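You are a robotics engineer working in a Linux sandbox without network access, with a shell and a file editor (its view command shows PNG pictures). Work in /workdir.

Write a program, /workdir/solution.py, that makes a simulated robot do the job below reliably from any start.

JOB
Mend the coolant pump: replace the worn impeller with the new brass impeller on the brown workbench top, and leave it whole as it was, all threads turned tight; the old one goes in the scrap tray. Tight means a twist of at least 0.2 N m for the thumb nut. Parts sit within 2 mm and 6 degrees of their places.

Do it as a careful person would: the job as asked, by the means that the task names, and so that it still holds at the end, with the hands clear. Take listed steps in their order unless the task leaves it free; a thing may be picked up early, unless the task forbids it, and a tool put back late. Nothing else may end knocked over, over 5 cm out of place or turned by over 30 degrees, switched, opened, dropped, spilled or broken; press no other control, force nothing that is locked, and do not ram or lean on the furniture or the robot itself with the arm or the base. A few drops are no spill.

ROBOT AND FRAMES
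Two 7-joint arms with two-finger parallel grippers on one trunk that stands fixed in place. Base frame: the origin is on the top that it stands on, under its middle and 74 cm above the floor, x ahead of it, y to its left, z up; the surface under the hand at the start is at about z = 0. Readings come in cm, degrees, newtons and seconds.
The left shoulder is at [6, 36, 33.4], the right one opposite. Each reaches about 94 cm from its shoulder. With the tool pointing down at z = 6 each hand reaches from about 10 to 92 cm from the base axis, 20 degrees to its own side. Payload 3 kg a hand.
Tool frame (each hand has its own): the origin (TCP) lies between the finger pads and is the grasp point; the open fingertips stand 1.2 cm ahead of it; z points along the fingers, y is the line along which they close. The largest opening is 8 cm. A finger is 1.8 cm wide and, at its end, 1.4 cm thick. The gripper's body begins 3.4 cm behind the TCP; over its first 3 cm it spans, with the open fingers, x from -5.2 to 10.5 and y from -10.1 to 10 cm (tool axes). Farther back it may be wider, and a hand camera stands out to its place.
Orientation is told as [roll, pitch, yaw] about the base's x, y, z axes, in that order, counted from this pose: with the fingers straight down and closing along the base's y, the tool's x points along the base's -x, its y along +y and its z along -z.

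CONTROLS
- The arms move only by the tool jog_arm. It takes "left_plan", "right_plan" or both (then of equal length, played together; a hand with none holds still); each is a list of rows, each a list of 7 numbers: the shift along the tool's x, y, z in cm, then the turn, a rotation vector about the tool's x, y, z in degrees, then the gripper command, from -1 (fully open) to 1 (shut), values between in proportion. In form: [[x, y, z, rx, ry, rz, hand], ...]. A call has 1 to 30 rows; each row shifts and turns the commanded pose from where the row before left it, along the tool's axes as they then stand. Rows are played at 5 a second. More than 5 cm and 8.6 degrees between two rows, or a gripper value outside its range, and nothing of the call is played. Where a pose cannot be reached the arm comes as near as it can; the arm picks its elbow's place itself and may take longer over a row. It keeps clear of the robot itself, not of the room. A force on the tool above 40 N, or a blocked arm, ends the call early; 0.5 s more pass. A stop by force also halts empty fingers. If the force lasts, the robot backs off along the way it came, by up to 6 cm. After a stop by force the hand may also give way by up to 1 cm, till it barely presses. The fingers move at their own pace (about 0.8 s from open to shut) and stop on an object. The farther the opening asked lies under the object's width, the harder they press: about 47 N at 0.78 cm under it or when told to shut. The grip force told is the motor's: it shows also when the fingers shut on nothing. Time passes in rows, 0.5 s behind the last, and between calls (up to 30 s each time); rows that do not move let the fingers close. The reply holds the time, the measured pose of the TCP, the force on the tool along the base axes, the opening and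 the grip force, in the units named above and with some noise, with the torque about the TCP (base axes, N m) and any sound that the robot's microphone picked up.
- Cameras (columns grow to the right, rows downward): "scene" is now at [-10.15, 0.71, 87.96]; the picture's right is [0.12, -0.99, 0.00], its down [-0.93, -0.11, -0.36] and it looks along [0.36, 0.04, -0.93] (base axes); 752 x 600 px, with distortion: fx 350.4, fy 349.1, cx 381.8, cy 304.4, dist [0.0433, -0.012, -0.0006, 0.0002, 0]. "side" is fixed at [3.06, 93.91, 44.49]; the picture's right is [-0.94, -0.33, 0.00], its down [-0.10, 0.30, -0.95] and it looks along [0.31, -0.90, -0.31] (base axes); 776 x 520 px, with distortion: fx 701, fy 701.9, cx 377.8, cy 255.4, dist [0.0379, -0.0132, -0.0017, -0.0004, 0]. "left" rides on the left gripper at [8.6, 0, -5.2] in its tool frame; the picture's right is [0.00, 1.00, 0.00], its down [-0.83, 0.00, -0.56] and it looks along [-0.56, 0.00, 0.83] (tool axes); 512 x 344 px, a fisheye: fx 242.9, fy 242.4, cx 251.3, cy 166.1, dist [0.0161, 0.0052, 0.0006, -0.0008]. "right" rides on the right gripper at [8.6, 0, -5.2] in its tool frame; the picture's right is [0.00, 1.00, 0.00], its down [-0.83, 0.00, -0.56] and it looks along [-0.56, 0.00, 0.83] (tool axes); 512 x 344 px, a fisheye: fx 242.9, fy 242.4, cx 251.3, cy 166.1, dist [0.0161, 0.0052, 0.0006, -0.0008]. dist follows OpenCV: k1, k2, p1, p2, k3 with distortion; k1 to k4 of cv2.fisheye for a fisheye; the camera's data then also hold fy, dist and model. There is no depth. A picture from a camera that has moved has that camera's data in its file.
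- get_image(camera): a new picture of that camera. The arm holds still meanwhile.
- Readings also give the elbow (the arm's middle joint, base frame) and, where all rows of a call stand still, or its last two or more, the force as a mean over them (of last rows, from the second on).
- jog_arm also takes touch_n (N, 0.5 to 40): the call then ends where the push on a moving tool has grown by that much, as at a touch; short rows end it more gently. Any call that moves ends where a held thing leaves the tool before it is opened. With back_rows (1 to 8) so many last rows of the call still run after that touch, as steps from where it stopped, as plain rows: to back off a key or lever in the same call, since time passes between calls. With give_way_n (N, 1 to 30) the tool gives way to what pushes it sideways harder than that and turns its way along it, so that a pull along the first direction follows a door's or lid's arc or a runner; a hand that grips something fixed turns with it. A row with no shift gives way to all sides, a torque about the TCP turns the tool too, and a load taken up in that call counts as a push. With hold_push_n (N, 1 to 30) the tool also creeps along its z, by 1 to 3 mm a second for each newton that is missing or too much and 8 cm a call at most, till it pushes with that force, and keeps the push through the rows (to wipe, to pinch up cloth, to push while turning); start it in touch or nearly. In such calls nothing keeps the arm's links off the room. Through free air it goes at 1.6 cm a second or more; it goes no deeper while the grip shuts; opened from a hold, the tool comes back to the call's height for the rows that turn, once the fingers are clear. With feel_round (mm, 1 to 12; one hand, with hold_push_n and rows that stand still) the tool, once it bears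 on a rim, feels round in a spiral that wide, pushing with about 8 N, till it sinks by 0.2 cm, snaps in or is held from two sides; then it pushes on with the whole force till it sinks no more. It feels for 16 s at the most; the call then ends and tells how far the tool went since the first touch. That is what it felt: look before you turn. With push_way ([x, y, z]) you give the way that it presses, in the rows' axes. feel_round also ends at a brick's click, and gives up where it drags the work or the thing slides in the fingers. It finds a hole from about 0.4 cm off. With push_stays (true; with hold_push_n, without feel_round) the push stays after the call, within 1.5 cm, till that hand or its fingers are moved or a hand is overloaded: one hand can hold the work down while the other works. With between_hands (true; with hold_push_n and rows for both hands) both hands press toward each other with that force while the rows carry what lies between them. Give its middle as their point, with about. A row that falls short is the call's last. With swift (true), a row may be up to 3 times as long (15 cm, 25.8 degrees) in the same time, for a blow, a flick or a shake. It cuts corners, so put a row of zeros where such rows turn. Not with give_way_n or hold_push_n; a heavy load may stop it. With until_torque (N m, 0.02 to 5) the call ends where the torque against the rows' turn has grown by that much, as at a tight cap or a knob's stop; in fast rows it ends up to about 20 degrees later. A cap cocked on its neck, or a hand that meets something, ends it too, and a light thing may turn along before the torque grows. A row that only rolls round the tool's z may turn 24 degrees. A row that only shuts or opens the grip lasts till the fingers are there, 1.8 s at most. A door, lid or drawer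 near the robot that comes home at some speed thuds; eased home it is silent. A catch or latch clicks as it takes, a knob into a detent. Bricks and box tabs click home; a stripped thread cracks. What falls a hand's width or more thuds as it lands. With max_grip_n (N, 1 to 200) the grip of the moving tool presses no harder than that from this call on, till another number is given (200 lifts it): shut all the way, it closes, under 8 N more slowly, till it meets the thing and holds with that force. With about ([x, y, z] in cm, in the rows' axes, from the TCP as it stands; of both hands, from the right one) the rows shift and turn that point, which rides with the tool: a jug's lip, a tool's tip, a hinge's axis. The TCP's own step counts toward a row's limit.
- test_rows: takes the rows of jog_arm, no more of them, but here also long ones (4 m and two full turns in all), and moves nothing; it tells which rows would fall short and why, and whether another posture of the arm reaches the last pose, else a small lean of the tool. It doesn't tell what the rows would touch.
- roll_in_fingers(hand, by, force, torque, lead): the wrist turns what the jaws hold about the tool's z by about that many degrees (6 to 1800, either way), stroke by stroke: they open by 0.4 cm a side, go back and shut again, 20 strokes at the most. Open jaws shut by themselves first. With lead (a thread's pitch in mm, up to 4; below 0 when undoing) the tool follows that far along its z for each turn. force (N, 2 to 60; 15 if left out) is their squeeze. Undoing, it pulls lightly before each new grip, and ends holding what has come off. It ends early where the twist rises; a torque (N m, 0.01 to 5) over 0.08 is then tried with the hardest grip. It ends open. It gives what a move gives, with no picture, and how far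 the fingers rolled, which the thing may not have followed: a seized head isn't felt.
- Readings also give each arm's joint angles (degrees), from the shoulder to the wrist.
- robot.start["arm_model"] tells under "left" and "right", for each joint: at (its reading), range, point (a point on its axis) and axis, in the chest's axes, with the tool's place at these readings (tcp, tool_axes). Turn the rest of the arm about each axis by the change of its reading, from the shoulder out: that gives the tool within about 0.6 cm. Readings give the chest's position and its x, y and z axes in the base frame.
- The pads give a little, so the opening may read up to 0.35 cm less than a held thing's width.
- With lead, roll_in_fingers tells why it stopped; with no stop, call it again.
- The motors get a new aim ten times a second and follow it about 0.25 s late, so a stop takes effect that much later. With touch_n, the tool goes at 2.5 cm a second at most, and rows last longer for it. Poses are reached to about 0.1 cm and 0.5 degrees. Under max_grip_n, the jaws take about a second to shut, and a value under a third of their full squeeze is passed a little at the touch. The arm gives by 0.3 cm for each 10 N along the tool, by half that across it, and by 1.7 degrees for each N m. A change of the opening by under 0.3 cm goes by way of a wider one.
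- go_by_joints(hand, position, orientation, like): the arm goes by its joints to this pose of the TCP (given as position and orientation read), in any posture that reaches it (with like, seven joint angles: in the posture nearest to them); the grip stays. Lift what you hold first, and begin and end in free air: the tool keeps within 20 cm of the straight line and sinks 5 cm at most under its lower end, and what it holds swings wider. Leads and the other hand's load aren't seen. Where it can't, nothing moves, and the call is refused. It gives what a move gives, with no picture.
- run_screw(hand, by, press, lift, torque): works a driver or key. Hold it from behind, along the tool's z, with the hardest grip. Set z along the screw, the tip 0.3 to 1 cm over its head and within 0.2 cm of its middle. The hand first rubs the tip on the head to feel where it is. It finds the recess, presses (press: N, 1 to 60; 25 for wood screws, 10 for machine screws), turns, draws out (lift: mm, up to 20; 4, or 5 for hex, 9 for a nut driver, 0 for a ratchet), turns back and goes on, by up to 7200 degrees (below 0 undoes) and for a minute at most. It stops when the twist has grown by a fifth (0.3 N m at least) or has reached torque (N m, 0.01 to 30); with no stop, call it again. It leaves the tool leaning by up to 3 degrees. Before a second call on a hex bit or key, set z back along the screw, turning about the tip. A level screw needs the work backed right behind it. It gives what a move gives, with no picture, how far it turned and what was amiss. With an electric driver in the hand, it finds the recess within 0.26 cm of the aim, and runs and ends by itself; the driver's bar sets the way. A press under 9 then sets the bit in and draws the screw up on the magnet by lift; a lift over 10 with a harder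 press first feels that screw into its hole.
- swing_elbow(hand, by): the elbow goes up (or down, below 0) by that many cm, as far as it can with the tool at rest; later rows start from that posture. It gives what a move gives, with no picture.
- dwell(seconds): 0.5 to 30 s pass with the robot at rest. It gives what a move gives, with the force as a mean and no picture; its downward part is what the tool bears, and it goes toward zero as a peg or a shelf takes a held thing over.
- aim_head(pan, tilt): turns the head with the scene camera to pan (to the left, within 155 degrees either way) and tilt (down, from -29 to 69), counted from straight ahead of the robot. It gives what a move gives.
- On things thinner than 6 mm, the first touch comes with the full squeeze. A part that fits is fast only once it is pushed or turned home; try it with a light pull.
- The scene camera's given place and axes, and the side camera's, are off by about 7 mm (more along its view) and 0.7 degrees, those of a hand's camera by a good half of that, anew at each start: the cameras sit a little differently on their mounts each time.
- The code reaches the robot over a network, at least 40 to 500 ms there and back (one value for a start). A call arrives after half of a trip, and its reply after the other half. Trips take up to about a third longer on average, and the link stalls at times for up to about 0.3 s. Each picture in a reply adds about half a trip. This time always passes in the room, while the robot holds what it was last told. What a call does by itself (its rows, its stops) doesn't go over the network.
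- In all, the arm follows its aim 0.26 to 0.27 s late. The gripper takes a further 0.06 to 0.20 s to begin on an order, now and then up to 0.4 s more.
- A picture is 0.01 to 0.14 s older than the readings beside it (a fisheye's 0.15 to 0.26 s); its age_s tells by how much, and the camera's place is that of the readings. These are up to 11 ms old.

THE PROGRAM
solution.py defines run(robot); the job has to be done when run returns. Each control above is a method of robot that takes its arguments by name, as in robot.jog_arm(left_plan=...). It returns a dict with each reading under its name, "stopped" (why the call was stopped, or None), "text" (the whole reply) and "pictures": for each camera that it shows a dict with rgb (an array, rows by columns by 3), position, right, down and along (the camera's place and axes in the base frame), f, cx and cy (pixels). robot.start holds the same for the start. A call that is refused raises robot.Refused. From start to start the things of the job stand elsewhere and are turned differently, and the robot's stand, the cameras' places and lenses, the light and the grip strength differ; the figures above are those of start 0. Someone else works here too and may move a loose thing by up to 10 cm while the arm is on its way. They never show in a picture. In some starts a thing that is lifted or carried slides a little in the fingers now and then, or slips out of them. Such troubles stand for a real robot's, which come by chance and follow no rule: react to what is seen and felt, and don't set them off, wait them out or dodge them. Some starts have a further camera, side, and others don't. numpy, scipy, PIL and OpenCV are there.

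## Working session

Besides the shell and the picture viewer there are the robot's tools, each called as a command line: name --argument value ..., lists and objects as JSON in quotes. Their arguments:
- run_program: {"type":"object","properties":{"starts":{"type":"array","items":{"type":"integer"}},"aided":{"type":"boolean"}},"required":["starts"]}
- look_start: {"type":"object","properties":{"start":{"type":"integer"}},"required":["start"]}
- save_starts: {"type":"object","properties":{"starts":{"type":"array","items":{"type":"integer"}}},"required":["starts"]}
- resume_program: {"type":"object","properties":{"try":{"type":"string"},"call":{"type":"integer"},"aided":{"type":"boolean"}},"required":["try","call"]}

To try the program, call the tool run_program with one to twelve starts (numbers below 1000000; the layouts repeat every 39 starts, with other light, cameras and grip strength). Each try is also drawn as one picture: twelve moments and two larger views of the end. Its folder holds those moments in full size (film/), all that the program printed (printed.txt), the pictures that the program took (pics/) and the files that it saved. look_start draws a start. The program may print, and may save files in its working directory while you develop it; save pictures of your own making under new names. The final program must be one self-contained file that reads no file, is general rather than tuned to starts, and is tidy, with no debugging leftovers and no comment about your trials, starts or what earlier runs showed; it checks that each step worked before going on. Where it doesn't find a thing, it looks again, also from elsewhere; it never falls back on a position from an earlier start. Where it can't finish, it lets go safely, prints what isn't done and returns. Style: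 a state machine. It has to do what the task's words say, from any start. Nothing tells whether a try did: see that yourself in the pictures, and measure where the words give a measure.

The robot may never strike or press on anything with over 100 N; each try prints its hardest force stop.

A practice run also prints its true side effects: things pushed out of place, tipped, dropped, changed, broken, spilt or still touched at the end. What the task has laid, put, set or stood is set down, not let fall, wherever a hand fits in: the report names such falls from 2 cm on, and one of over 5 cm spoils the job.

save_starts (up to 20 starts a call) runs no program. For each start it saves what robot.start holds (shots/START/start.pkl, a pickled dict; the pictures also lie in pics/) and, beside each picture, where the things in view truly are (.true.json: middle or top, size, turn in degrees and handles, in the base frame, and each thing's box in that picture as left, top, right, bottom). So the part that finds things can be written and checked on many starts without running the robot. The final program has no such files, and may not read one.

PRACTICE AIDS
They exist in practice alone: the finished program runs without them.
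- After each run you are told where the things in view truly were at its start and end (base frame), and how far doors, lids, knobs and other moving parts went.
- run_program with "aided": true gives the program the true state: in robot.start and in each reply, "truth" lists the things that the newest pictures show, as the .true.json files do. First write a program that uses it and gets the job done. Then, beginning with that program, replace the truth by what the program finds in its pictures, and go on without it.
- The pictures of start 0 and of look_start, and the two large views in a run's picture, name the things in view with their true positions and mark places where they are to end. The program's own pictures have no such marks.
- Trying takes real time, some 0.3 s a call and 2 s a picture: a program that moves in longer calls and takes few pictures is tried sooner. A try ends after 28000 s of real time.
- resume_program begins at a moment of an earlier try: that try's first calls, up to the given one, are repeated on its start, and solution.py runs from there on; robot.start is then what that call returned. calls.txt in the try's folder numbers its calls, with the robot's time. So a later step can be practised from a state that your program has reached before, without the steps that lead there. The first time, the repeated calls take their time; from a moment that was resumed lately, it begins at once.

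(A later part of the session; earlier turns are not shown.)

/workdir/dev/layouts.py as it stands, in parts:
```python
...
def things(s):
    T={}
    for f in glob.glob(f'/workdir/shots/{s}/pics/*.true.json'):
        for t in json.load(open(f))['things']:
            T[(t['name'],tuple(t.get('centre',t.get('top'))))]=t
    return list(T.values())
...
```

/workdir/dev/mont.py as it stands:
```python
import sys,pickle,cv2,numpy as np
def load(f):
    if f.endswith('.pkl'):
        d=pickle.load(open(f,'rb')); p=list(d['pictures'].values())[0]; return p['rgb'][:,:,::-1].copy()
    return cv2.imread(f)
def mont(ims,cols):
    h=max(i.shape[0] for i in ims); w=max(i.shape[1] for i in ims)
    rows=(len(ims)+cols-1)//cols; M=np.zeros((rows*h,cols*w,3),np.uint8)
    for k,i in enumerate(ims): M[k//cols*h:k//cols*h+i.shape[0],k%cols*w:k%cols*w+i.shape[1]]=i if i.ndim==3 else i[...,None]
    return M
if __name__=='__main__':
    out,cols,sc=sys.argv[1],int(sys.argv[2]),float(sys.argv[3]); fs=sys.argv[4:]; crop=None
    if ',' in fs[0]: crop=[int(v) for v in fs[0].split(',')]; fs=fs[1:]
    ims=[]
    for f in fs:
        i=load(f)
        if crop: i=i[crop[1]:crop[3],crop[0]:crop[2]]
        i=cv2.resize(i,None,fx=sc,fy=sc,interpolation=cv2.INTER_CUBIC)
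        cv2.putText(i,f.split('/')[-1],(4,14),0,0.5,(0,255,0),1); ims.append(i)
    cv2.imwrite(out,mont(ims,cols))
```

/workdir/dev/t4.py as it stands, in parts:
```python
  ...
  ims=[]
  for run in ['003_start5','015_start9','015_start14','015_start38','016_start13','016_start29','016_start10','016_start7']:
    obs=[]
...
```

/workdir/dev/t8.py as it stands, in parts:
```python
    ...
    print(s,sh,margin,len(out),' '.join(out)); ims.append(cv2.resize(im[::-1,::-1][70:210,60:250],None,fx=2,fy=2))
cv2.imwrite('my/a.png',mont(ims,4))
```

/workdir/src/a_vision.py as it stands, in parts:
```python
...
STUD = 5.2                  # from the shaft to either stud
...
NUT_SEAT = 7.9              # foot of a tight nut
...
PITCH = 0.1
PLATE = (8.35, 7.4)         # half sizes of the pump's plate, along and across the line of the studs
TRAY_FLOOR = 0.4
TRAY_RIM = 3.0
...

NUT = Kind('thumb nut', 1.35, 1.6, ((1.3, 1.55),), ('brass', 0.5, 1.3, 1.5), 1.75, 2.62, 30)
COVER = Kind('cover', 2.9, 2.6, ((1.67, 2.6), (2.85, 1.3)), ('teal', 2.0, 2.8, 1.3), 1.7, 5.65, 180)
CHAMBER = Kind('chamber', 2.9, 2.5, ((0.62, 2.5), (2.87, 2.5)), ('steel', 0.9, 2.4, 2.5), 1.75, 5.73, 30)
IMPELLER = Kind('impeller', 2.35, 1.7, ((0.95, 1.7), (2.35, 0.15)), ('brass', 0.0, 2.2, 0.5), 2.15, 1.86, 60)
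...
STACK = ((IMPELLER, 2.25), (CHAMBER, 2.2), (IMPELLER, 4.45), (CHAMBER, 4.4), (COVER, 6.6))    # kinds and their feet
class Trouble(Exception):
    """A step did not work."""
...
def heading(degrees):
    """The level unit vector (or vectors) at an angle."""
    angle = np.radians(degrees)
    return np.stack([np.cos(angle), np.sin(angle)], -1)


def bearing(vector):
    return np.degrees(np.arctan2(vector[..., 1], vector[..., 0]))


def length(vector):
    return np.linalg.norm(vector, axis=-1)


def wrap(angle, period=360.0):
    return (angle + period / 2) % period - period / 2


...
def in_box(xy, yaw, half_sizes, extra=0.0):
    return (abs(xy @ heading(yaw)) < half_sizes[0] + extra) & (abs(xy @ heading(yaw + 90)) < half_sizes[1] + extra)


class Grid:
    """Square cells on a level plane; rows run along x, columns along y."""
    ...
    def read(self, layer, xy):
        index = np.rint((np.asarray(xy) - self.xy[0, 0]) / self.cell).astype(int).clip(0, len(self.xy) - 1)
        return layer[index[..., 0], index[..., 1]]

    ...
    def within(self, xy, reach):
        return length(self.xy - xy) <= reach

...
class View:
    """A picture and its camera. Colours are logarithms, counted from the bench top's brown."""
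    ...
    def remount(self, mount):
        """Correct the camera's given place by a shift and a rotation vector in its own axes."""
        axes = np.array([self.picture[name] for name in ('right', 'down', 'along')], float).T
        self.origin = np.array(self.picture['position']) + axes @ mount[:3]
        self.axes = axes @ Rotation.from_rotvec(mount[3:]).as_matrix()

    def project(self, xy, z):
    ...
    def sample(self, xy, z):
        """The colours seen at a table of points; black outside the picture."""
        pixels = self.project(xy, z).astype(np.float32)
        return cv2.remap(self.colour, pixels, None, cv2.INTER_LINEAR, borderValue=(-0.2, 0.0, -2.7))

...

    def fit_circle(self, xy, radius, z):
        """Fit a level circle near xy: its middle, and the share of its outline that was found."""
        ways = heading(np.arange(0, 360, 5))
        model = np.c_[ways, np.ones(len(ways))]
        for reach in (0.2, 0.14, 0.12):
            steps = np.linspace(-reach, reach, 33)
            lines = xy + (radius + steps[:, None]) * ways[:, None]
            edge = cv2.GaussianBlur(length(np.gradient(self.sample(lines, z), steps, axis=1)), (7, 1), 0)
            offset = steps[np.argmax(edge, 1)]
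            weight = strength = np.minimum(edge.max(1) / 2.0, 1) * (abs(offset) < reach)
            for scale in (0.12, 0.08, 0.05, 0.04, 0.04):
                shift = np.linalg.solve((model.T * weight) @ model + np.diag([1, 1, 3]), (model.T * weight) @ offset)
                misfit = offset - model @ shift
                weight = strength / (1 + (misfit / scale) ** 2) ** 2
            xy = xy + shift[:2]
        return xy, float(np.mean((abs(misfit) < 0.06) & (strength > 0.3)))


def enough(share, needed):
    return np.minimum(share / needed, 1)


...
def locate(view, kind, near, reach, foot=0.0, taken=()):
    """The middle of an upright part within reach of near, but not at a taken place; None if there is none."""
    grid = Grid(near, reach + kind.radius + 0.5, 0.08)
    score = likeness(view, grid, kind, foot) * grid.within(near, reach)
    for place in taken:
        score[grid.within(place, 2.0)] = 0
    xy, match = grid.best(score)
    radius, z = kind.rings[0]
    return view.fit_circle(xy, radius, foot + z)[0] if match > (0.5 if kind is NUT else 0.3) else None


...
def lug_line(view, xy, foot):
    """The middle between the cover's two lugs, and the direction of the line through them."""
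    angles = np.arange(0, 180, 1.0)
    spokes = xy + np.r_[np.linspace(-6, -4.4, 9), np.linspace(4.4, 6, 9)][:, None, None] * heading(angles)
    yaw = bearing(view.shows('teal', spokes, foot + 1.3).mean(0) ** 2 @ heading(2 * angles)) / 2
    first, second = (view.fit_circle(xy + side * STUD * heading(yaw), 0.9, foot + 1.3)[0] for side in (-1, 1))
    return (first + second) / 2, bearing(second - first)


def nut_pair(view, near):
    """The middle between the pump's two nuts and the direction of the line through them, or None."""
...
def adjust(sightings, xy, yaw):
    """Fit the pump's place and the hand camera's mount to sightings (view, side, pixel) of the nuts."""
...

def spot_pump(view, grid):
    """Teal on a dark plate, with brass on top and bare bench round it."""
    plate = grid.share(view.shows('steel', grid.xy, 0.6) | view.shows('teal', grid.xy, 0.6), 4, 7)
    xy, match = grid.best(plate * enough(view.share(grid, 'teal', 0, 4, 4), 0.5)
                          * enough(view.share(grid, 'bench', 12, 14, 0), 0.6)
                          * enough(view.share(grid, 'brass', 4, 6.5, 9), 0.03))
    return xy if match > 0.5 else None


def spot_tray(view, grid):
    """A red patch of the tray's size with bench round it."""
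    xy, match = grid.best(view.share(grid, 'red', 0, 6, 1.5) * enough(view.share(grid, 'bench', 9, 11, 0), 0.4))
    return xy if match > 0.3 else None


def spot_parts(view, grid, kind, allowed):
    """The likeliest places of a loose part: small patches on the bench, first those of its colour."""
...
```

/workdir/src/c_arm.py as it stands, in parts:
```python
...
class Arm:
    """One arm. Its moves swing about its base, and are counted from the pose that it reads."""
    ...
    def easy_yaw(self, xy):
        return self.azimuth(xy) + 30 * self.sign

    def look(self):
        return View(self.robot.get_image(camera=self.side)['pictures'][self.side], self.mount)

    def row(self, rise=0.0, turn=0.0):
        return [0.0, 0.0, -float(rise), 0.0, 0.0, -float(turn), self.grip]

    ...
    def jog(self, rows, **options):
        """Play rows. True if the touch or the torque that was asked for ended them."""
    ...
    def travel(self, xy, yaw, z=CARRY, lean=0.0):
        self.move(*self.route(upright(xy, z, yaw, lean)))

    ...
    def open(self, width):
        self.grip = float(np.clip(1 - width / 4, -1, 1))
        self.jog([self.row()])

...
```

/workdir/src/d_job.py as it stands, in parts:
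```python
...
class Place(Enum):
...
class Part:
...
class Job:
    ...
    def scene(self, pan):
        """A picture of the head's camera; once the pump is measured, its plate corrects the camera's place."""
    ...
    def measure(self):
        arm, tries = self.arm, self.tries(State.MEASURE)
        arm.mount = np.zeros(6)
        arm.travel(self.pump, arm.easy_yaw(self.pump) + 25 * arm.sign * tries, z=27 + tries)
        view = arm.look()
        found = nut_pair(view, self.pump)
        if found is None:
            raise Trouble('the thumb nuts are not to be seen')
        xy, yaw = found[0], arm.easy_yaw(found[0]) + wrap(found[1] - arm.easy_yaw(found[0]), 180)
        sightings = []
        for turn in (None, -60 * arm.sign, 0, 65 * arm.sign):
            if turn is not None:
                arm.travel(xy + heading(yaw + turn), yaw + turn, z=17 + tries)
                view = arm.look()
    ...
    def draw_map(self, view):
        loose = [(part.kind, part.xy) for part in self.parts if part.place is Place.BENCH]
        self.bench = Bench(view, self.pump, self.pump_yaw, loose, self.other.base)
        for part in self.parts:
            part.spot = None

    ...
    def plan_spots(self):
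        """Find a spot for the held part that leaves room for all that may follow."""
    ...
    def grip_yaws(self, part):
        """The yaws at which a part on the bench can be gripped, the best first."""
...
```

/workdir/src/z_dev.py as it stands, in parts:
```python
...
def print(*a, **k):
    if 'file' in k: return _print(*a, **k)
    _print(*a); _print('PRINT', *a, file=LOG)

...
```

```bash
        arm.approach(seat, entry + kind.grip + 0.6 - seat[2])
        arm.lower(seat - [0, 0, 0.2, 0, 0, 0], 0.25)
        for turn in (0, 9, -18):
            if turn and arm.pose[2] > seat[2] + 0.2:
                arm.press(12, turn if kind is not COVER else turn / 6)
            if not turn or arm.pose[2] > seat[2] + 0.2:
                arm.press(int(4 + 4 * (arm.pose[2] - seat[2])))
        if abs(arm.pose[2] - seat[2]) > 0.2:
            height = arm.pose[2] - seat[2]
            arm.rise(2.0)
            raise Trouble(f'the {kind.name} stays {height:.1f} cm above its seat')
        if kind is IMPELLER:
            self.centre_on_shaft()
        arm.open(kind.opening - 0.4)
        part.place, part.regrip = Place.PUMP, False
        part.turns = (THREAD_TOP - NUT_SEAT) / PITCH if kind is NUT else 0.0
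        return State.CHOOSE

    def centre_on_shaft(self):
        """Turn the held impeller to the middle of the play that it has on the shaft."""
        arm, ends = self.arm, []
        for turn in (15, -24):
            arm.jog(arm.turns(turn, 1.5), until_torque=0.07)
            ends.append(arm.pose[3])
        arm.jog(arm.turns(np.mean(ends) - arm.pose[3], 2))

    def run_down(self):
        """Screw a nut on until it is within a turn of the cover, so that the cover is drawn down evenly."""
        nut = self.nut
        if length(self.arm.pose[:3] - nut.seat[:3]) > 1:
            self.come_to(nut, nut.yaws[1])
        self.arm.settle(upright(nut.seat[:2], nut.seat[2] + PITCH * nut.turns, self.arm.pose[3]))
        while nut.turns > 1:
            self.stroke(nut, -360 * (nut.turns - 0.9), 10)
        self.arm.open(NUT.opening - 0.4)
        return State.CHOOSE

    def turn_until(self, nut, torque, step, most):
        """Do a nut up until it withstands a torque; how far it turned."""
        self.come_to(nut, nut.yaws[1])
        total = 0.0
        while total < most:
            stopped, turned = self.stroke(nut, -30 * step, FIRM, step, torque)
            total += turned
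            if stopped:
                self.arm.open(NUT.opening - 0.4)
                return total
        self.arm.open(NUT.opening - 0.4)
        raise Trouble('the thumb nut does not get tight')

    def tighten(self):
        arm = self.arm
        for torque, step, most in ((0.08, 5, 1100), (TIGHTEN, 2, 400)):
            for nut in self.nuts:
                self.turn_until(nut, torque, step, most)
        for nut in self.nuts:
            if self.turn_until(nut, PROOF, 2, 200) > 14:
                raise Trouble('a thumb nut still turned')
            arm.rise(1.8)
            arm.open(1.0)
            arm.lower(upright(nut.seat[:2], NUT_SEAT + NUT.height + 0.7, arm.pose[3]), 0.12)
            height = arm.pose[2] - 1.2 - NUT.height - NUT_SEAT
            arm.rise(1.0)
            if abs(height) > 0.2:
                raise Trouble(f'a thumb nut stands {height:.1f} cm too high')
        self.tight = True
        return State.CHOOSE

    def change_arms(self):
        self.arm.travel(self.pump, self.arm.easy_yaw(self.pump), z=HIGH)
        self.arm.swing_to(self.arm.home[:2], self.arm.home[3])
        self.arm, self.other = self.other, self.arm
        self.arms_changed, self.far_tray = True, False
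        self.arm.swing_to(self.worn.xy, self.arm.easy_yaw(self.worn.xy))
        self.worn.yaw = self.arm.easy_yaw(self.worn.xy)
        self.draw_map(self.scene(float(bearing(self.pump)) / 2))
        return State.CHOOSE

    # Ending

    def finish(self):
        pose = self.arm.pose
        self.arm.open(8)
        self.arm.travel(pose[:2], pose[3], z=LOOKOUT, lean=pose[4])
        print('The pump is mended, and the worn impeller lies in the scrap tray.')
        return State.DONE

    def give_up(self):
        arm = self.arm
        undone = [f'the {part.kind.name} is not on the pump' for part in self.stack + self.nuts if part.place is not Place.PUMP]
        if self.worn is None or self.worn.place is not Place.TRAY:
            undone.append('the worn impeller is not in the scrap tray')
        if not self.tight:
            undone.append('the thumb nuts are not done up')
        print('Not done:', '; '.join(undone))
        if self.part and self.part.place is Place.HAND:
            self.park()
        arm.open(max(arm.reading('finger_gap') + 1, 4))
        arm.rise(max(0.0, LOOKOUT - arm.pose[2]))
        return State.DONE


def run(robot):
    Job(robot).run()
E
cat > src/z_dev.py <<'E'
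from d_job import *
#---


# ---- development hook
import pickle, os, time, copy
RESUME = None
np.set_printoptions(precision=2, suppress=True, linewidth=200)
LOG = open('log.txt', 'w', buffering=1)
def log(*a): print(*a, file=LOG)
_print = print
def print(*a, **k):
    if 'file' in k: return _print(*a, **k)
    _print(*a); _print('PRINT', *a, file=LOG)

class Spy:
    def __init__(s, robot): s.__dict__.update(r=robot, n=0, truth=[], t=0, start=robot.start, Refused=robot.Refused, pics=0)
    def __getattr__(s, name):
        def call(**kw):
            out = getattr(s.r, name)(**kw); s.n += 1
            s.t = out.get('t', s.t)
            if out.get('truth') and name == 'get_image': s.truth = out['truth']
            side = 'left' if 'left_plan' in kw else 'right' if 'right_plan' in kw else kw.get('hand')
            if name == 'get_image':
                p = dict(out['pictures'][kw['camera']]); p['rgb'] = cv2.imencode('.png', p['rgb'])[1]
                pickle.dump(dict(pic=p, truth=out.get('truth'), mount=JOB.arm.mount if kw['camera'] != 'scene' else np.zeros(6), state=STATE, part=JOB.part and JOB.part.kind.name), open(f'v{s.n:04d}.pkl', 'wb'))
                log(f'  {s.n} image {kw["camera"]}')
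            elif name == 'test_rows': log(f'  {s.n} test {len(kw[side+"_plan"])}', str(out.get(f'{side} hand would fall short'))[:150])
            elif side:
                g = lambda k: out.get(f'{side}_{k}')
                extra = [l for l in out['text'].split('\n') if l and not l.startswith(('left_', 'right_', 'chest', 'head', 't:', 'stopped'))]
                log(f'  {s.n} t{s.t} {name[:4]}{len(kw.get(side+"_plan", []))}', ' '.join(f'{k[:5]}={v}' for k, v in kw.items() if k in ('touch_n', 'until_torque', 'hold_push_n', 'max_grip_n', 'feel_round')),
                    g('position'), g('orientation'), 'F', g('mean force') or g('ft_force'), 'Tz', g('wrist_torque')[2], 'gap', g('finger_gap'), g('finger_force'), 'q3', g('joint angles')[2], 'STOP ' + out['stopped'][:40] if out['stopped'] else '', ' '.join(extra)[:160])
            return out
        return call

NAMES = {'thumb nut': 'thumb nut', 'cover': 'suction cover', 'chamber': 'stage chamber', 'impeller': 'brass impeller', 'worn impeller': 'worn impeller'}
def true_of(kind, xy):
    L = [t for t in SPY.truth or [] if t['name'] == NAMES[kind.name]]
    return min(L, key=lambda t: length(np.array(t['centre'][:2]) - xy)) if L else None

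_look_for = Job.look_for
def look_for(s, part, near, z, *a, **k):
    ok = _look_for(s, part, near, z, *a, **k); t = true_of(part.kind, part.xy if ok else near)
    if t: log('SEEN', SPY.n, part.kind.name, z, ok, 'err', part.xy - t['centre'][:2] if ok else None, 'yaw', round(wrap(part.yaw - t['yaw'] - (s.stack[0].seat[3] - s.pump_yaw if part.kind is IMPELLER else 0), part.kind.period), 1), 'true', t['centre'], t['tilt'])
    else: log('SEEN', SPY.n, part.kind.name, z, ok, part.xy)
    return ok
Job.look_for = look_for
_adjust = adjust
def adjust(sightings, xy, yaw):
    out = _adjust(sightings, xy, yaw); t = true_of(COVER, xy)
    log('ADJUST', len(sightings), out[0], round(out[1], 2), out[2][:3], np.degrees(out[2][3:]), round(out[3], 2), t and t['centre']); return out

def run(robot):
    global JOB, SPY, STATE
    SPY = Spy(robot); state = State.SURVEY
    if RESUME:
        d = pickle.load(open(RESUME, 'rb')); JOB = thaw(d); state = State[d['state']]; SPY.n = d['n']
    else: JOB = Job(SPY)
    while state is not State.DONE:
        STATE = state.name
        if state is State.CHOOSE or state is State.MAP: pickle.dump(freeze(JOB, state), open(f's{SPY.n:04d}.pkl', 'wb'))
        if state is not State.CHOOSE: log('==', state.name, JOB.part and JOB.part.kind.name, 'call', SPY.n, 't', SPY.t, 'cpu', round(time.process_time()))
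        state = JOB.step(state)

import io
class P(pickle.Pickler):
    def persistent_id(s, o):
        if o is SPY: return 'spy'
        if isinstance(o, Kind): return ('kind', o.name)
        if isinstance(o, Enum): return ('enum', type(o).__name__, o.name)
        if isinstance(o, type) and o.__name__ in ('Job', 'Arm', 'Part', 'Bench', 'Grid', 'View'): return ('class', o.__name__)
    def reducer_override(s, o):
        if type(o).__name__ in ('Job', 'Arm', 'Part', 'Bench', 'Grid', 'View'):
            d = dict(o.__dict__)
            if 'reply' in d: d['reply'] = {k: v for k, v in d['reply'].items() if k != 'pictures'}
            import copyreg; return copyreg._reconstructor, (type(o), object, None), d
        return NotImplemented
class U(pickle.Unpickler):
    def persistent_load(s, i):
        if i == 'spy': return SPY
        if i[0] == 'kind': return {k.name: k for k in (NUT, COVER, CHAMBER, IMPELLER, WORN)}[i[1]]
        if i[0] == 'enum': return globals()[i[1]][i[2]]
        return globals()[i[1]]
import zlib
def freeze(job, state):
    b = io.BytesIO(); P(b).dump(job); return dict(job=zlib.compress(b.getvalue(), 1), state=state.name, n=SPY.n)
def thaw(d):
    job = U(io.BytesIO(zlib.decompress(d['job']))).load()
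    for k, v in Job(SPY).__dict__.items(): job.__dict__.setdefault(k, v)
    return job
E
cat > dev/build.py <<'E'
import sys,glob
dev=len(sys.argv)>1 and sys.argv[1]=='dev'
out=''
for f in sorted(glob.glob('/workdir/src/*.py')):
    if 'z_dev' in f and not dev: continue
    out+=open(f).read().split('#---\n',1)[-1]
if len(sys.argv)>2: out=out.replace('RESUME = None',f'RESUME = "/workdir/runs/{sys.argv[2]}.pkl"')
compile(out,'solution.py','exec'); open('/workdir/solution.py','w').write(out); print(len(out.split('\n')),'lines')
E
python dev/build.py dev; python -m pyflakes solution.py 2>&1 | head; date
```

```text
/dev/vda        252G  1.8G   80G   3% /
1232 lines
python3.13: No module named pyflakes
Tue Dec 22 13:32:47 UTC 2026
```

```bash
cd /workdir; cat > dev/t10.py <<'E'
import sys,pickle,glob,time; sys.path[:0]=['dev','src']
from d_job import *
from layouts import things
np.set_printoptions(precision=2,suppress=True,linewidth=200)
def load(f):
    d=pickle.load(open(f,'rb')); return list(d['pictures'].values())[0],d.get('truth')
for run in ['015_start9','015_start38','016_start13','016_start29','016_start10','016_start7']:
    fs=sorted(glob.glob(f'runs/{run}/p*.pkl')); pic,T=load(fs[0]); C=[t for t in T if t['name']=='suction cover'][0]
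    t=time.time(); f=nut_pair(View(pic),np.array(C['centre'][:2])+[2,1]); S=[]
    for g in fs:
        v=View(load(g)[0])
        for side in(-1,1):
            n=locate(v,NUT,f[0]+side*STUD*heading(f[1]),1.5,NUT_SEAT)
            if n is not None: S.append((v,side,v.project(n,9.45)))
    print(run,f,len(S),adjust(S,*f),C['centre'],round(time.time()-t,1))
class R:
    def __init__(s,st): s.start=st
    def aim_head(s,**k): pass
    def get_image(s,camera): return s.start
for s in (0,1,4,8,9,13,15,27,38):
    st=pickle.load(open(f'shots/{s}/start.pkl','rb')); T=things(s); g=lambda n:[t for t in T if t['name']==n]
    c=g('suction cover')[0]; j=Job(R(st)); j.arm,j.other=[Arm(j.robot,n) for n in (('left','right') if s else ('right','left'))]
    j.pump=np.array(c['centre'][:2]); j.pump_yaw=c['yaw'] if s else 90
    j.stack=[Part(k,np.zeros(6)) for k,f in STACK]; j.nuts=[Part(NUT),Part(NUT)]; j.new=Part(IMPELLER,place=Place.BENCH,xy=np.array(g('brass impeller')[0]['centre'][:2]))
    v=j.scene(0); grid=Grid(j.pump,55,.5); allowed = grid.within(j.pump, 42) & ~in_box(grid.xy - j.pump, j.pump_yaw, PLATE)
    print(s,spot_pump(v,grid),spot_tray(v,grid),[p-j.new.xy for p in spot_parts(v,grid,IMPELLER,allowed)])
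    j.draw_map(v); j.part=j.nuts[1]; j.part.place=Place.HAND; t=time.time()
    pk=j.bench.pack; M=[]; j.bench.pack=lambda *a:(M.append(a[4]),pk(*a))[1]
    j.plan_spots(); print('   margin',M[-1],len(M),round(time.time()-t,1),' '.join(f'{p.spot[0]}{p.spot[1]:.0f}' for p in j.parts if p.spot),j.grip_yaws(j.new))
E
python dev/t10.py
```

```text
015_start9 (array([ 29.7, -19.2]), 134) 9 (array([ 30.  , -19.41]), np.float64(134.02882696668402), array([ 0.12,  0.47, -0.63,  0.  , -0.  ,  0.  ]), np.float64(0.42786968305973705)) [30.0, -19.5, 7.9] 0.3
015_start38 (array([ 30.1, -19.7]), 135) 10 (array([ 30.09, -19.45]), np.float64(135.65328154642398), array([ 0.02,  0.4 , -0.21,  0.02,  0.01, -0.  ]), np.float64(0.6970633039055404)) [30.0, -19.5, 7.9] 0.3
016_start13 (array([ 22.6, -20.5]), 90) 8 (array([ 22.49, -20.06]), np.float64(89.86671489407026), array([-0.06, -0.06, -0.28,  0.01, -0.  , -0.  ]), np.float64(0.6361149633215822)) [22.5, -20.0, 7.9] 0.2
016_start29 (array([ 22.5, -25. ]), 90) 8 (array([ 22.53, -25.01]), np.float64(90.2038667462854), array([-0.03,  0.23, -0.76,  0.  ,  0.  , -0.  ]), np.float64(0.3921973764735502)) [22.5, -25.0, 7.9] 0.2
016_start10 (array([ 30.1, -20. ]), 135) 8 (array([ 30.06, -19.46]), np.float64(135.61524667042207), array([ 0.41, -0.4 ,  0.04, -0.  , -0.  , -0.  ]), np.float64(0.6239902497783674)) [30.1, -19.4, 7.9] 0.3
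016_start7 (array([22.2, -9.9]), 89) 8 (array([22.4 , -9.99]), np.float64(90.09439466565638), array([ 0.22,  0.09,  0.12,  0.  ,  0.  , -0.  ]), np.float64(0.43381952843651134)) [22.5, -10.0, 7.9] 0.2
0 [23.  18.5] [21. -9.] [array([-0.2,  0.2]), array([-22.2, -31.3]), array([ 18.3, -31.8])]
   margin 2.0 1 0.1 [38. 27.]15 [36. 19.]30 [30. -1.]60 [24.  6.]75 [34.  8.]90 [12. 13.]15 [39.  3.]-15 [  0. 240. 180.  60. 120.]
1 [ 29.1 -18.9] [ 55.1 -38.9] [array([ 0.3, -0.3]), array([ 26.8, -10.8]), array([-4.7, 15.2])]
   margin 1.5 6 0.3 [ 54. -22.]45 [ 47. -23.]-180 [ 16. -21.]-120 [ 28. -34.]-150 [21. -8.]-90 [12. -9.]-225 [17.  7.]-15 [   0.  -60. -120. -180. -240.]
4 [ 29. -19.] [ 53. -42.] [array([-0.2, -0.5]), array([ 16.3, -17.5]), array([-13.7,   8. ])]
   margin 1.5 6 0.3 [16. -5.]-180 [22.  0.]30 [ 10. -19.]-105 [ 46. -22.]-165 [ 15. -14.]0 [ 51. -26.]-60 [17.  7.]-15 [ -60.    0. -180. -120. -240.]
8 [ 29.1 -18.9] [ 44.1 -40.4] [array([ 0. , -0.2]), array([ 23.5, -11.7]), array([-8. , 14.3])]
   margin 1.1 11 0.6 [17. -2.]-180 [ 16. -22.]-120 [13. -8.]-195 [ 46. -23.]-180 [22. -7.]-90 [ 11. -15.]15 [ 51. -26.]-45 [   0.  -60. -240. -120. -180.]
9 [ 29.5 -19. ] [ 41.5 -35.5] [array([0.1, 0.1]), array([ 29.6, -16.9]), array([-1.4,  8.1])]
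   margin 0.8 16 0.8 [ 47. -26.]-165 [ 16. -16.]-15 [ 18. -23.]-105 [16. -4.]-180 [21. -9.]-90 [ 13. -12.]-210 [ 11. -18.]-135 [-240.    0. -120. -180.  -60.]
13 [ 22.  -22.5] [ 26.5 -38. ] [array([0.6, 0.4]), array([ 18.6, -28.6]), array([44.1,  3.9])]
   margin 2.0 1 0.1 [28.  0.]-90 [ 37. -19.]-30 [ 36. -29.]-30 [24. -6.]-105 [34. -8.]-90 [15. -8.]-75 [39. -3.]-150 [-180. -120.  -60.    0. -240.]
15 [ 29. -19.] [ 57.  -35.5] [array([ 0.2, -0.1]), array([ 19.7, -17.1]), array([-10.8,   9.4])]
   margin 1.1 12 0.6 [ 45. -27.]-45 [ 33. -36.]-120 [ 17. -23.]-105 [ 39. -32.]-105 [ 10. -15.]-45 [13. -8.]-195 [ 16. -14.]15 [ -60.    0. -180. -240. -120.]
27 [ 28.5 -19. ] [ 55.5 -39.5] [array([-0.2, -0.9]), array([ 21.8, -19.9]), array([-8.7,  5.6])]
   margin 0.5 21 1.0 [20. -2.]30 [23. -9.]-75 [ 19. -24.]-105 [ 44. -23.]-165 [ 16. -14.]0 [ 14. -21.]-90 [ 13. -18.]-105 [-180. -240.  -60.    0. -120.]
38 [ 29.5 -19. ] [ 57.5 -34.5] [array([ 0.1, -0.1]), array([ 21.1, -15.1]), array([-9.9, 11.4])]
   margin 1.1 13 0.7 [20. -4.]30 [ 24. -33.]-150 [ 15. -17.]-120 [ 17. -23.]-105 [ 33. -36.]-30 [ 14. -10.]-15 [ 10. -14.]-15 [   0.  -60. -180. -240. -120.]
```

```bash
cd /workdir; cat > dev/t11.py <<'E'
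import sys,pickle,glob,time; sys.path[:0]=['dev','src']
from d_job import *
from mont import mont
np.set_printoptions(precision=3,suppress=True,linewidth=200)
def load(f):
    d=pickle.load(open(f,'rb')); return list(d['pictures'].values())[0],d.get('truth')
def edges(v,xy,z,ways,reach):
    steps=np.linspace(-reach,reach,33)
    e=cv2.GaussianBlur(length(np.gradient(v.sample(xy[:,None]+steps[:,None]*ways[:,None],z[:,None]),steps,axis=1)),(7,1),0)
    off=steps[np.argmax(e,1)]
    return off,np.minimum(e.max(1)/2.0,1)*(abs(off)<reach)
def model(sh):
    a,b,ph,rs,zs,rn,dn,rh=sh
    t=np.linspace(-.9,.9,14); w=heading(np.arange(0,360,15)); o=np.ones_like(t); L=[]
    for s in(-1,1):
        L.append((np.c_[s*a*o,b*t],np.c_[s*o,0*o],ph,ph,0)); L.append((np.c_[a*t,s*b*o],np.c_[0*o,s*o],ph,ph,0))
        L.append((rn*w+[s*STUD,0],w,9.5,dn,1)); L.append((rh*w+[s*STUD,0],w,9.5,0,3))
    L.append((rs*w,w,zs,0,2))
    return [np.concatenate([np.broadcast_to(l[i],(len(l[0]),)+np.shape(l[i])[1:]) for l in L]) for i in range(5)]
SH=np.array([8.35,7.4,.6,1.67,9.2,1.33,.75,.35]); ims=[]
for free in (1,0):
 res_sh=[]
 for run in ['015_start9','015_start14','015_start38','016_start13','016_start29','016_start10','016_start7']:
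    fs=sorted(glob.glob(f'runs/{run}/p*.pkl'))[:4]; pic,T=load(fs[0]); C=[t for t in T if t['name']=='suction cover'][0]
    V=[View(load(g)[0]) for g in fs]; f=nut_pair(V[0],np.array(C['centre'][:2])+[2,1]); S=[]
    for v in V:
        for side in(-1,1):
            n=locate(v,NUT,f[0]+side*STUD*heading(f[1]),1.5,NUT_SEAT)
            if n is not None: S.append((v,side,v.project(n,9.45)))
    xy,yaw,m,_=adjust(S,*f); x=np.r_[xy,yaw,m,SH]
    def world(x,v,faces=None):
        p,n,top,dep,cl=model(x[9:]); R=np.array([heading(x[2]),heading(x[2]+90)]); p=p@R+x[:2]; n=n@R; v.remount(x[3:9])
        if faces is None: faces=((v.origin[:2]-p)*n).sum(-1)>0
        return p,n,top-dep*faces,faces,cl
    for reach in (.5,.3,.2):
        O=[]
        for v in V:
            p,n,z,faces,cl=world(x,v); off,w=edges(v,p,z,n,reach if 1 else 0)
            uv=v.project(p+off[:,None]*n,z); tn=v.project(p+off[:,None]*n+.01*n[:,::-1]*[1,-1],z)-uv; nn=tn[:,::-1]*[1,-1]/length(tn)[:,None]
            w=w*(uv[:,0]>3)*(uv[:,0]<508)*(uv[:,1]>3)*(uv[:,1]<340)*((cl!=3)|(reach<.3))
            O.append((v,faces,uv,nn,w))
        def res(x):
            out=[]
            for v,faces,uv,nn,w in O:
                p,n,z,_,cl=world(x,v,faces); out.append(((v.project(p,z)-uv)*nn).sum(-1)*w/0.4)
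            return np.r_[np.concatenate(out),x[3:6]/.3,x[6:9]/.006,(x[9:]-SH)/(0.3 if free else 1e-4)]
        r=least_squares(res,x,loss='cauchy',x_scale=np.r_[.1,.1,1,.1,.1,.1,.005,.005,.005,np.full(8,.1 if free else 1e-4)]); x=r.x
    W=np.concatenate([o[4] for o in O]); CL=np.tile(cl,len(V)); rr=abs(r.fun[:len(W)])*.4
    print(run,x[:2]-C['centre'][:2],round(wrap(x[2]-C['yaw'],180),2),x[3:6],np.degrees(x[6:9]),x[9:] if free else '',[round(np.mean(rr[(W>.5)&(CL==c)]<.4),2) for c in range(4)]); res_sh.append(x[9:])
    if not free and run in('015_start9','016_start10'):
        for v,faces,uv,nn,w in O[1:3]:
            im=cv2.resize(v.picture['rgb'][:,:,::-1],None,fx=3,fy=3,interpolation=cv2.INTER_CUBIC); p,n,z,_,cl=world(x,v,faces)
            for q in v.project(p,z): cv2.circle(im,tuple((q*3+1).round().astype(int).tolist()),1,(0,0,255),-1)
            ims.append(im[400:,420:1120])
 if free: SH=np.median(res_sh,0); print(SH)
cv2.imwrite('my/a.png',mont(ims,2))
E
python dev/t11.py
```

```text
015_start9 [-0.009  0.089] -0.65 [ 0.172  0.493 -0.616] [ 0.138 -0.142 -0.021] [8.466 7.506 0.543 1.692 8.889 1.324 0.011 0.269] [np.float64(0.59), np.float64(0.49), np.float64(0.33), np.float64(0.52)]
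015_start14 [0.048 0.038] -0.51 [ 0.179 -0.1   -0.085] [ 0.011 -0.104  0.524] [8.493 7.514 0.594 1.707 8.932 1.318 0.317 0.249] [np.float64(0.64), np.float64(0.41), np.float64(0.42), np.float64(0.49)]
015_start38 [0.071 0.035] 1.15 [-0.026  0.536 -0.349] [ 1.46   0.637 -0.602] [ 9.02   7.921 -0.65   1.731  9.161  1.354 -0.222  0.246] [np.float64(0.58), np.float64(0.42), np.float64(0.4), np.float64(0.7)]
016_start13 [ 0.023 -0.036] -0.05 [-0.111 -0.205 -0.262] [ 0.404  0.025 -0.135] [8.536 7.523 0.401 1.69  8.909 1.323 0.04  0.267] [np.float64(0.75), np.float64(0.49), np.float64(0.36), np.float64(0.59)]
016_start29 [ 0.04  -0.012] -0.07 [-0.047  0.221 -0.744] [0.224 0.112 0.137] [8.503 7.475 0.545 1.706 8.895 1.329 0.061 0.269] [np.float64(0.79), np.float64(0.47), np.float64(0.31), np.float64(0.46)]
016_start10 [-0.028 -0.059] 0.07 [ 0.36  -0.357 -0.031] [-0.209 -0.074  0.495] [ 8.432  7.447  0.633  1.71   9.016  1.348 -0.021  0.248] [np.float64(0.73), np.float64(0.5), np.float64(0.33), np.float64(0.61)]
016_start7 [-0.057  0.037] 0.06 [0.171 0.064 0.119] [-0.019  0.319 -0.089] [8.527 7.553 0.395 1.717 8.887 1.313 0.142 0.246] [np.float64(0.72), np.float64(0.47), np.float64(0.29), np.float64(0.43)]
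[8.503 7.514 0.543 1.707 8.909 1.324 0.04  0.249]
015_start9 [-0.013  0.087] -0.7 [ 0.177  0.553 -0.67 ] [ 0.216 -0.147 -0.092]  [np.float64(0.52), np.float64(0.49), np.float64(0.29), np.float64(0.46)]
015_start14 [0.054 0.04 ] -0.46 [ 0.162 -0.078 -0.086] [ 0.095 -0.027  0.453]  [np.float64(0.61), np.float64(0.38), np.float64(0.35), np.float64(0.38)]
015_start38 [0.078 0.024] 1.15 [-0.034  0.494 -0.3  ] [ 1.426  0.671 -0.614]  [np.float64(0.5), np.float64(0.46), np.float64(0.31), np.float64(0.55)]
016_start13 [ 0.019 -0.025] -0.23 [-0.094 -0.236 -0.308] [ 0.264 -0.07   0.032]  [np.float64(0.74), np.float64(0.43), np.float64(0.38), np.float64(0.41)]
016_start29 [ 0.039 -0.006] 0.04 [-0.078  0.274 -0.843] [0.239 0.185 0.102]  [np.float64(0.75), np.float64(0.37), np.float64(0.27), np.float64(0.47)]
016_start10 [-0.029 -0.072] -0.15 [ 0.371 -0.326 -0.032] [-0.134 -0.148  0.681]  [np.float64(0.68), np.float64(0.44), np.float64(0.31), np.float64(0.47)]
016_start7 [-0.08   0.037] -0.04 [0.166 0.168 0.057] [0.124 0.241 0.02 ]  [np.float64(0.71), np.float64(0.37), np.float64(0.24), np.float64(0.45)]
```

View /workdir/my/a.png

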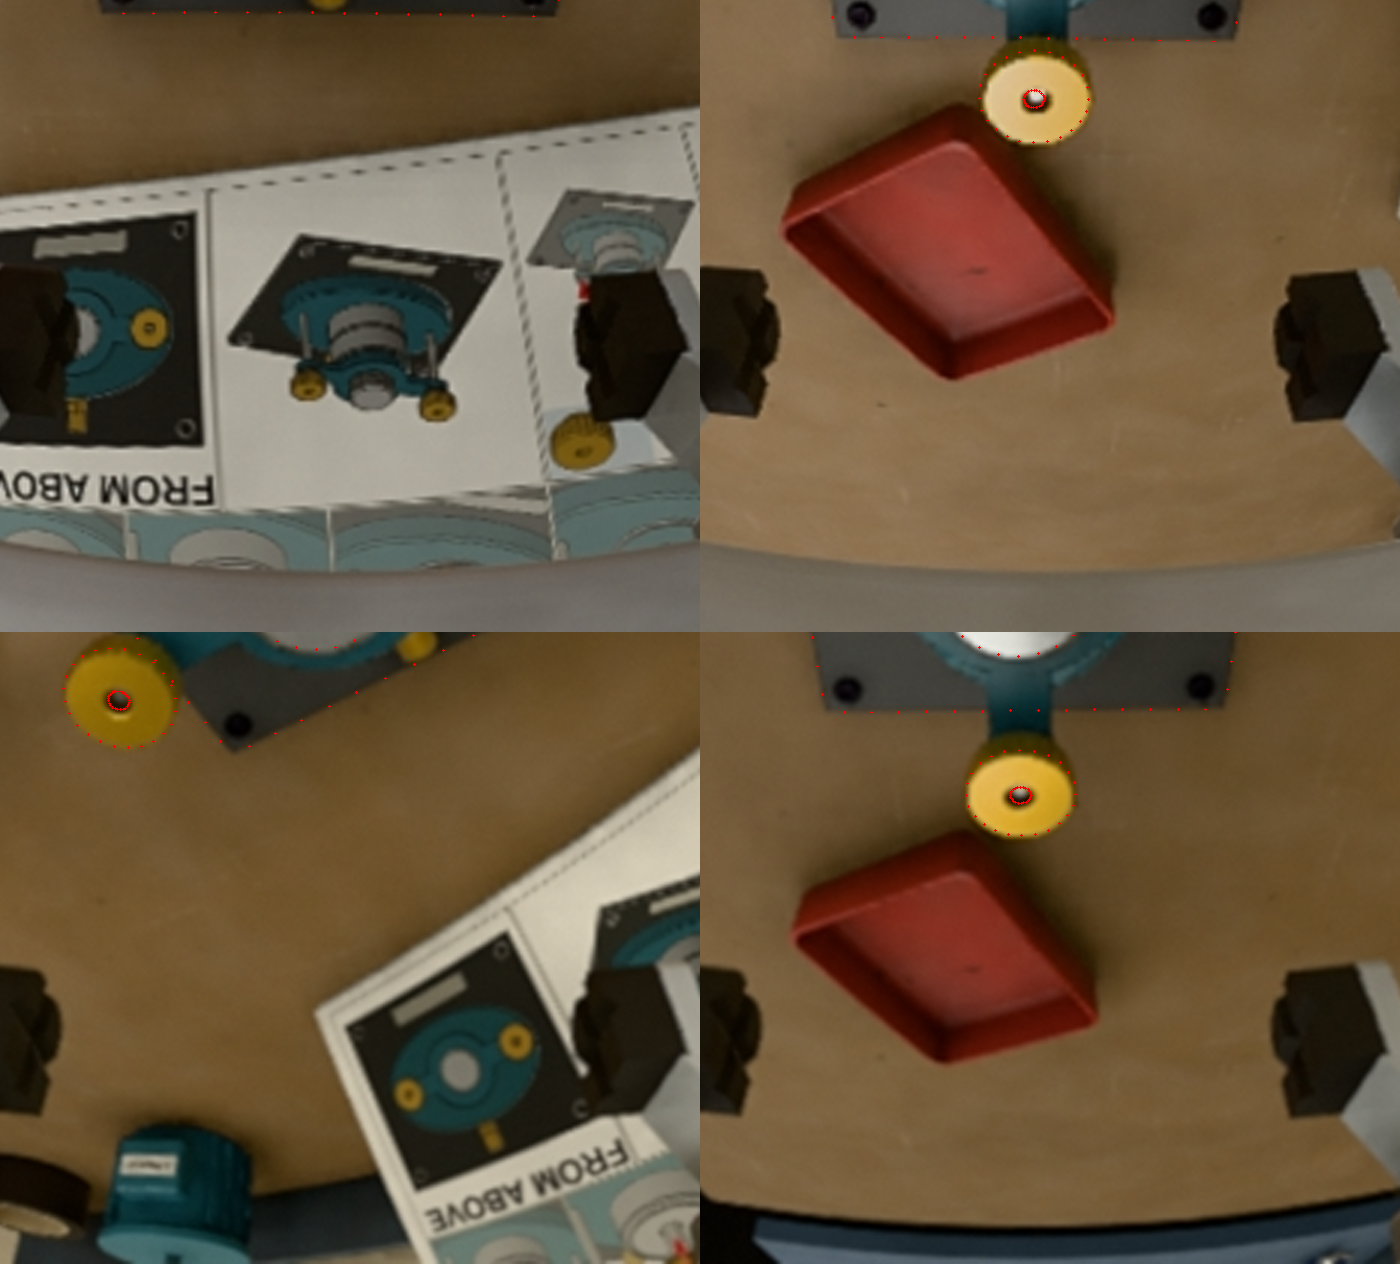

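```bash
cd /workdir; python - <<'E'
s=open('src/a_vision.py').read()
s=s.replace("PLATE = (8.35, 7.4)         # half sizes of the pump's plate, along and across the line of the studs\n","PLATE = (8.5, 7.5)          # half sizes of the pump's plate, along and across the line of the studs\nPLATE_TOP = 0.55\n")
s=s.replace("((1.3, 1.55),)","((1.32, 1.6),)").replace("((1.67, 2.6), (2.85, 1.3))","((1.7, 2.3), (2.85, 1.3))")
a=s.index("    def fit_circle"); b=s.index("def enough")
s=s[:a]+'''    def edges(self, xy, z, ways, reach):
        """From each point, how far along its way the strongest edge lies, and how clear that is (up to 1)."""
        steps = np.linspace(-reach, reach, 33)
        lines = self.sample(xy[:, None] + steps[:, None] * ways[:, None], np.reshape(z, (-1, 1)))
        edge = cv2.GaussianBlur(length(np.gradient(lines, steps, axis=1)), (7, 1), 0)
        offset = steps[np.argmax(edge, 1)]
        inside = (abs(self.project(xy, z) / self.colour.shape[1::-1] - 0.5) < 0.49).all(-1)
        return offset, np.minimum(edge.max(1) / 2.0, 1) * (abs(offset) < reach) * inside

    def fit_circle(self, xy, radius, z):
        """The middle of a level circle near xy."""
        ways = heading(np.arange(0, 360, 5))
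        model = np.c_[ways, np.ones(len(ways))]
        for reach in (0.2, 0.14, 0.12):
            offset, clear = self.edges(xy + radius * ways, z, ways, reach)
            weight = clear
            for scale in (0.12, 0.08, 0.05, 0.04, 0.04):
                shift = np.linalg.solve((model.T * weight) @ model + np.diag([1, 1, 3]), (model.T * weight) @ offset)
                weight = clear / (1 + ((offset - model @ shift) / scale) ** 2) ** 2
            xy = xy + shift[:2]
        return xy


'''+s[b:]
s=s.replace("view.fit_circle(xy, radius, foot + z)[0]","view.fit_circle(xy, radius, foot + z)").replace("0.9, foot + 1.3)[0]","0.9, foot + 1.3)")
a=s.index("def adjust"); b=s.index("def spot_pump")
s=s[:a]+'''def pump_outline(xy, yaw, eye):
    """Points on the edges of the pump's plate and nuts as seen from eye: places, heights and outward ways."""
    sides = np.repeat(heading(np.arange(0, 360, 90)), 14, 0)
    along = np.tile(np.linspace(-0.9, 0.9, 14), 4)[:, None] * sides[:, ::-1]
    ring = heading(np.arange(0, 360, 15))
    nuts = [[side * STUD, 0] + NUT.rings[0][0] * ring for side in (-1, 1)]
    turn = heading(np.array([yaw, yaw + 90]))
    points, ways = xy + np.vstack([(sides + along) * PLATE, *nuts]) @ turn, np.vstack([sides, ring, ring]) @ turn
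    heights = np.where(((eye[:2] - points) * ways).sum(-1) > 0, 0.0, PLATE_TOP)
    heights[len(sides):] = NUT_SEAT + NUT.height
    return points, heights, ways


def adjust(views, xy, yaw):
    """Fit the pump's place and the hand camera's mount to views of it; also the share of its edges that agree."""
    def outlines(guess):
        for view in views:
            view.remount(guess[3:])
            yield view, *pump_outline(guess[:2], guess[2], np.array(view.picture['position']))

    def misfits(guess):
        pixels = [((view.project(points, z) - seen) * across).sum(-1) * clear
                  for (view, points, z, _), (seen, across, clear) in zip(outlines(guess), found)]
        return np.r_[np.concatenate(pixels) / (2 * reach), guess[3:6] / 0.3, guess[6:] / 0.005]

    guess = np.r_[xy, yaw, np.zeros(6)]
    for reach in (1.2, 0.8, 0.5, 0.3, 0.2):
        found = []
        for view, points, z, ways in outlines(guess):
            offset, clear = view.edges(points, z, ways, reach)
            points = points + offset[:, None] * ways
            seen = view.project(points, z)
            along = view.project(points + 0.01 * ways[:, ::-1] * [1, -1], z) - seen
            found.append((seen, heading(bearing(along) + 90), clear))
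        guess = least_squares(misfits, guess, loss='cauchy', x_scale=[0.1, 0.1, 1] + [0.1] * 3 + [0.005] * 3).x
    clear = np.concatenate([clear for *_, clear in found]) > 0.3
    return guess[:2], guess[2], guess[3:], np.mean(clear & (abs(misfits(guess)[:-6]) < 2.5))


'''+s[b:]
open('src/a_vision.py','w').write(s)
s=open('src/d_job.py').read()
a=s.index("        view = arm.look()\n        found = nut_pair"); b=s.index("        askew =")
s=s[:a]+'''        views = [arm.look()]
        found = nut_pair(views[0], self.pump)
        if found is None:
            raise Trouble('the thumb nuts are not to be seen')
        xy, yaw = found[0], arm.easy_yaw(found[0]) + wrap(found[1] - arm.easy_yaw(found[0]), 180)
        for turn, ahead, aside in ((-50, 0, 5), (0, 2, -6), (70, -2, 5)):
            turn, aside = yaw + arm.sign * turn, arm.sign * aside
            arm.travel(xy + ahead * heading(turn) + aside * heading(turn + 90), turn, z=17 + tries)
            views.append(arm.look())
        self.pump, self.pump_yaw, mount, agreement = adjust(views, xy, yaw)
        if agreement < 0.5:
            raise Trouble('the views of the pump do not agree')
        arm.mount = mount
'''+s[b:]
s=s.replace("        arm.mount = np.zeros(6)\n","")
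open('src/d_job.py','w').write(s)
s=open('src/c_arm.py').read()
s=s.replace('''    def look(self):
''','''    def look(self):
        self.jog([self.row()])      # the picture is older than the readings, so the hand comes to rest first
''')
open('src/c_arm.py','w').write(s)
E
cat > dev/t10b.py <<'E'
import sys,pickle,glob,time; sys.path[:0]=['dev','src']
from d_job import *
np.set_printoptions(precision=2,suppress=True,linewidth=200)
def load(f):
    d=pickle.load(open(f,'rb')); return list(d['pictures'].values())[0],d.get('truth')
for run in ['015_start9','015_start14','015_start38','016_start13','016_start29','016_start10','016_start7']:
    fs=sorted(glob.glob(f'runs/{run}/p*.pkl'))[:4]; pic,T=load(fs[0]); C=[t for t in T if t['name']=='suction cover'][0]
    t=time.time(); V=[View(load(g)[0]) for g in fs]; f=nut_pair(V[0],np.array(C['centre'][:2])+[2,1]); r=adjust(V,*f)
    print(run,r[0]-C['centre'][:2],round(wrap(r[1]-C['yaw'],180),2),r[2][:3],np.degrees(r[2][3:]),round(r[3],2),round(time.time()-t,1))
E
python dev/t10b.py; python dev/build.py dev
```

```text
015_start9 [-0.01  0.09] -0.59 [ 0.19  0.43 -0.6 ] [-0.03 -0.18 -0.04] 0.73 0.3
015_start14 [0.04 0.02] -0.5 [ 0.19 -0.12 -0.05] [-0.01 -0.13  0.47] 0.72 0.3
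015_start38 [ 0.07 -0.  ] 0.96 [-0.05  0.32 -0.32] [ 0.87  0.57 -0.38] 0.68 0.4
016_start13 [ 0.02 -0.04] -0.14 [-0.09 -0.21 -0.29] [ 0.32 -0.04 -0.09] 0.76 0.3
016_start29 [0.03 0.  ] -0.16 [-0.05  0.23 -0.78] [0.25 0.07 0.25] 0.79 0.3
016_start10 [-0.03 -0.09] -0.29 [ 0.38 -0.35 -0.  ] [-0.19 -0.23  0.79] 0.77 0.3
016_start7 [-0.07  0.03] 0.0 [0.16 0.05 0.09] [-0.15  0.33 -0.1 ] 0.75 0.3
1258 lines
```

run_program --starts '[5,38]' --aided true

```text
start 5: the program ran to its end; ended at 324 s after 167 calls; force stops 0; side effects: pu cover is still touched; picture: runs/018_start5/film.png
truly, at the start (base frame, cm): brass impeller middle [26.5, -0.6, 0.9], turned -44.0 degrees; stage chamber middle [27.5, -15.0, 3.5], turned -90.0 degrees; stage chamber middle [27.5, -15.0, 5.6], turned -90.0 degrees; suction cover middle [27.5, -15.0, 7.9], turned -90.0 degrees; thumb nut middle [27.5, -9.8, 8.7], turned -90.0 degrees; thumb nut middle [27.5, -20.2, 8.7], turned -90.0 degrees; scrap top [31.7, -35.8, 0.4], turned -122.0 degrees; pump leaflet middle [59.1, -17.3, 13.3], turned -96.0 degrees; electric motor middle [64.5, -49.8, 5.6], turned -110.0 degrees; scrap tray middle [31.7, -35.8, 1.5], turned -122.0 degrees
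truly, at the end (base frame, cm): brass impeller middle [26.5, -0.6, 0.9], turned -44.0 degrees; stage chamber middle [27.5, -15.0, 3.5], turned -90.0 degrees; brass impeller middle [27.5, -15.0, 5.3], turned -90.0 degrees; stage chamber middle [27.5, -15.0, 5.7], turned -90.0 degrees; suction cover middle [42.9, -2.9, 12.8], turned -30.0 degrees; thumb nut middle [13.9, -7.9, 0.8], turned 123.0 degrees; thumb nut middle [19.9, -0.1, 0.8], turned -129.0 degrees; scrap top [31.7, -35.8, 0.4], turned -122.0 degrees; pump leaflet middle [59.1, -17.3, 13.3], turned -96.0 degrees; scrap tray middle [31.7, -35.8, 1.5], turned -122.0 degrees
park: the spot is not free
park: the spot is not free
park: the spot is not free
park: the spot is not free
park: the spot is not free
Not done: the cover is not on the pump; the thumb nut is not on the pump; the thumb nut is not on the pump; the worn impeller is not in the scrap tray; the thumb nuts are not done up
give_up: the spot is not free

start 38: the program ran to its end; ended at 316 s after 173 calls; force stops 0; side effects: pu cover is still touched; picture: runs/018_start38/film.png
truly, at the start (base frame, cm): brass impeller middle [18.4, -10.9, 0.9], turned -101.0 degrees; stage chamber middle [30.0, -19.5, 3.5], turned -45.0 degrees; stage chamber middle [30.0, -19.5, 5.6], turned -45.0 degrees; suction cover middle [30.0, -19.5, 7.9], turned -45.0 degrees; thumb nut middle [26.4, -15.8, 8.7], turned -45.0 degrees; thumb nut middle [33.7, -23.1, 8.7], turned -45.0 degrees; scrap top [56.4, -35.2, 0.4], turned -76.0 degrees; pump leaflet middle [42.6, 0.0, 13.3], turned -31.0 degrees; electric motor middle [80.8, -17.9, 5.6], turned -65.0 degrees; scrap tray middle [56.4, -35.2, 1.5], turned -76.0 degrees
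truly, at the end (base frame, cm): brass impeller middle [18.4, -10.9, 0.9], turned -101.0 degrees; stage chamber middle [30.0, -19.5, 3.5], turned -45.0 degrees; brass impeller middle [30.0, -19.5, 5.3], turned -45.0 degrees; stage chamber middle [30.0, -19.5, 5.7], turned -45.0 degrees; suction cover middle [23.8, -31.1, 13.1], turned -179.0 degrees; thumb nut middle [14.1, -10.0, 0.8], turned 61.0 degrees; thumb nut middle [13.9, -16.0, 0.8], turned -20.0 degrees; scrap tray middle [56.4, -35.2, 1.5], turned -76.0 degrees; pump leaflet middle [42.6, 0.0, 13.3], turned -31.0 degrees
map: the scrap tray is not to be seen
map: the scrap tray is not to be seen
park: the spot is not free
park: the spot is not free
park: the spot is not free
park: the spot is not free
park: the spot is not free
Not done: the cover is not on the pump; the thumb nut is not on the pump; the thumb nut is not on the pump; the worn impeller is not in the scrap tray; the thumb nuts are not done up
give_up: the spot is not free
```

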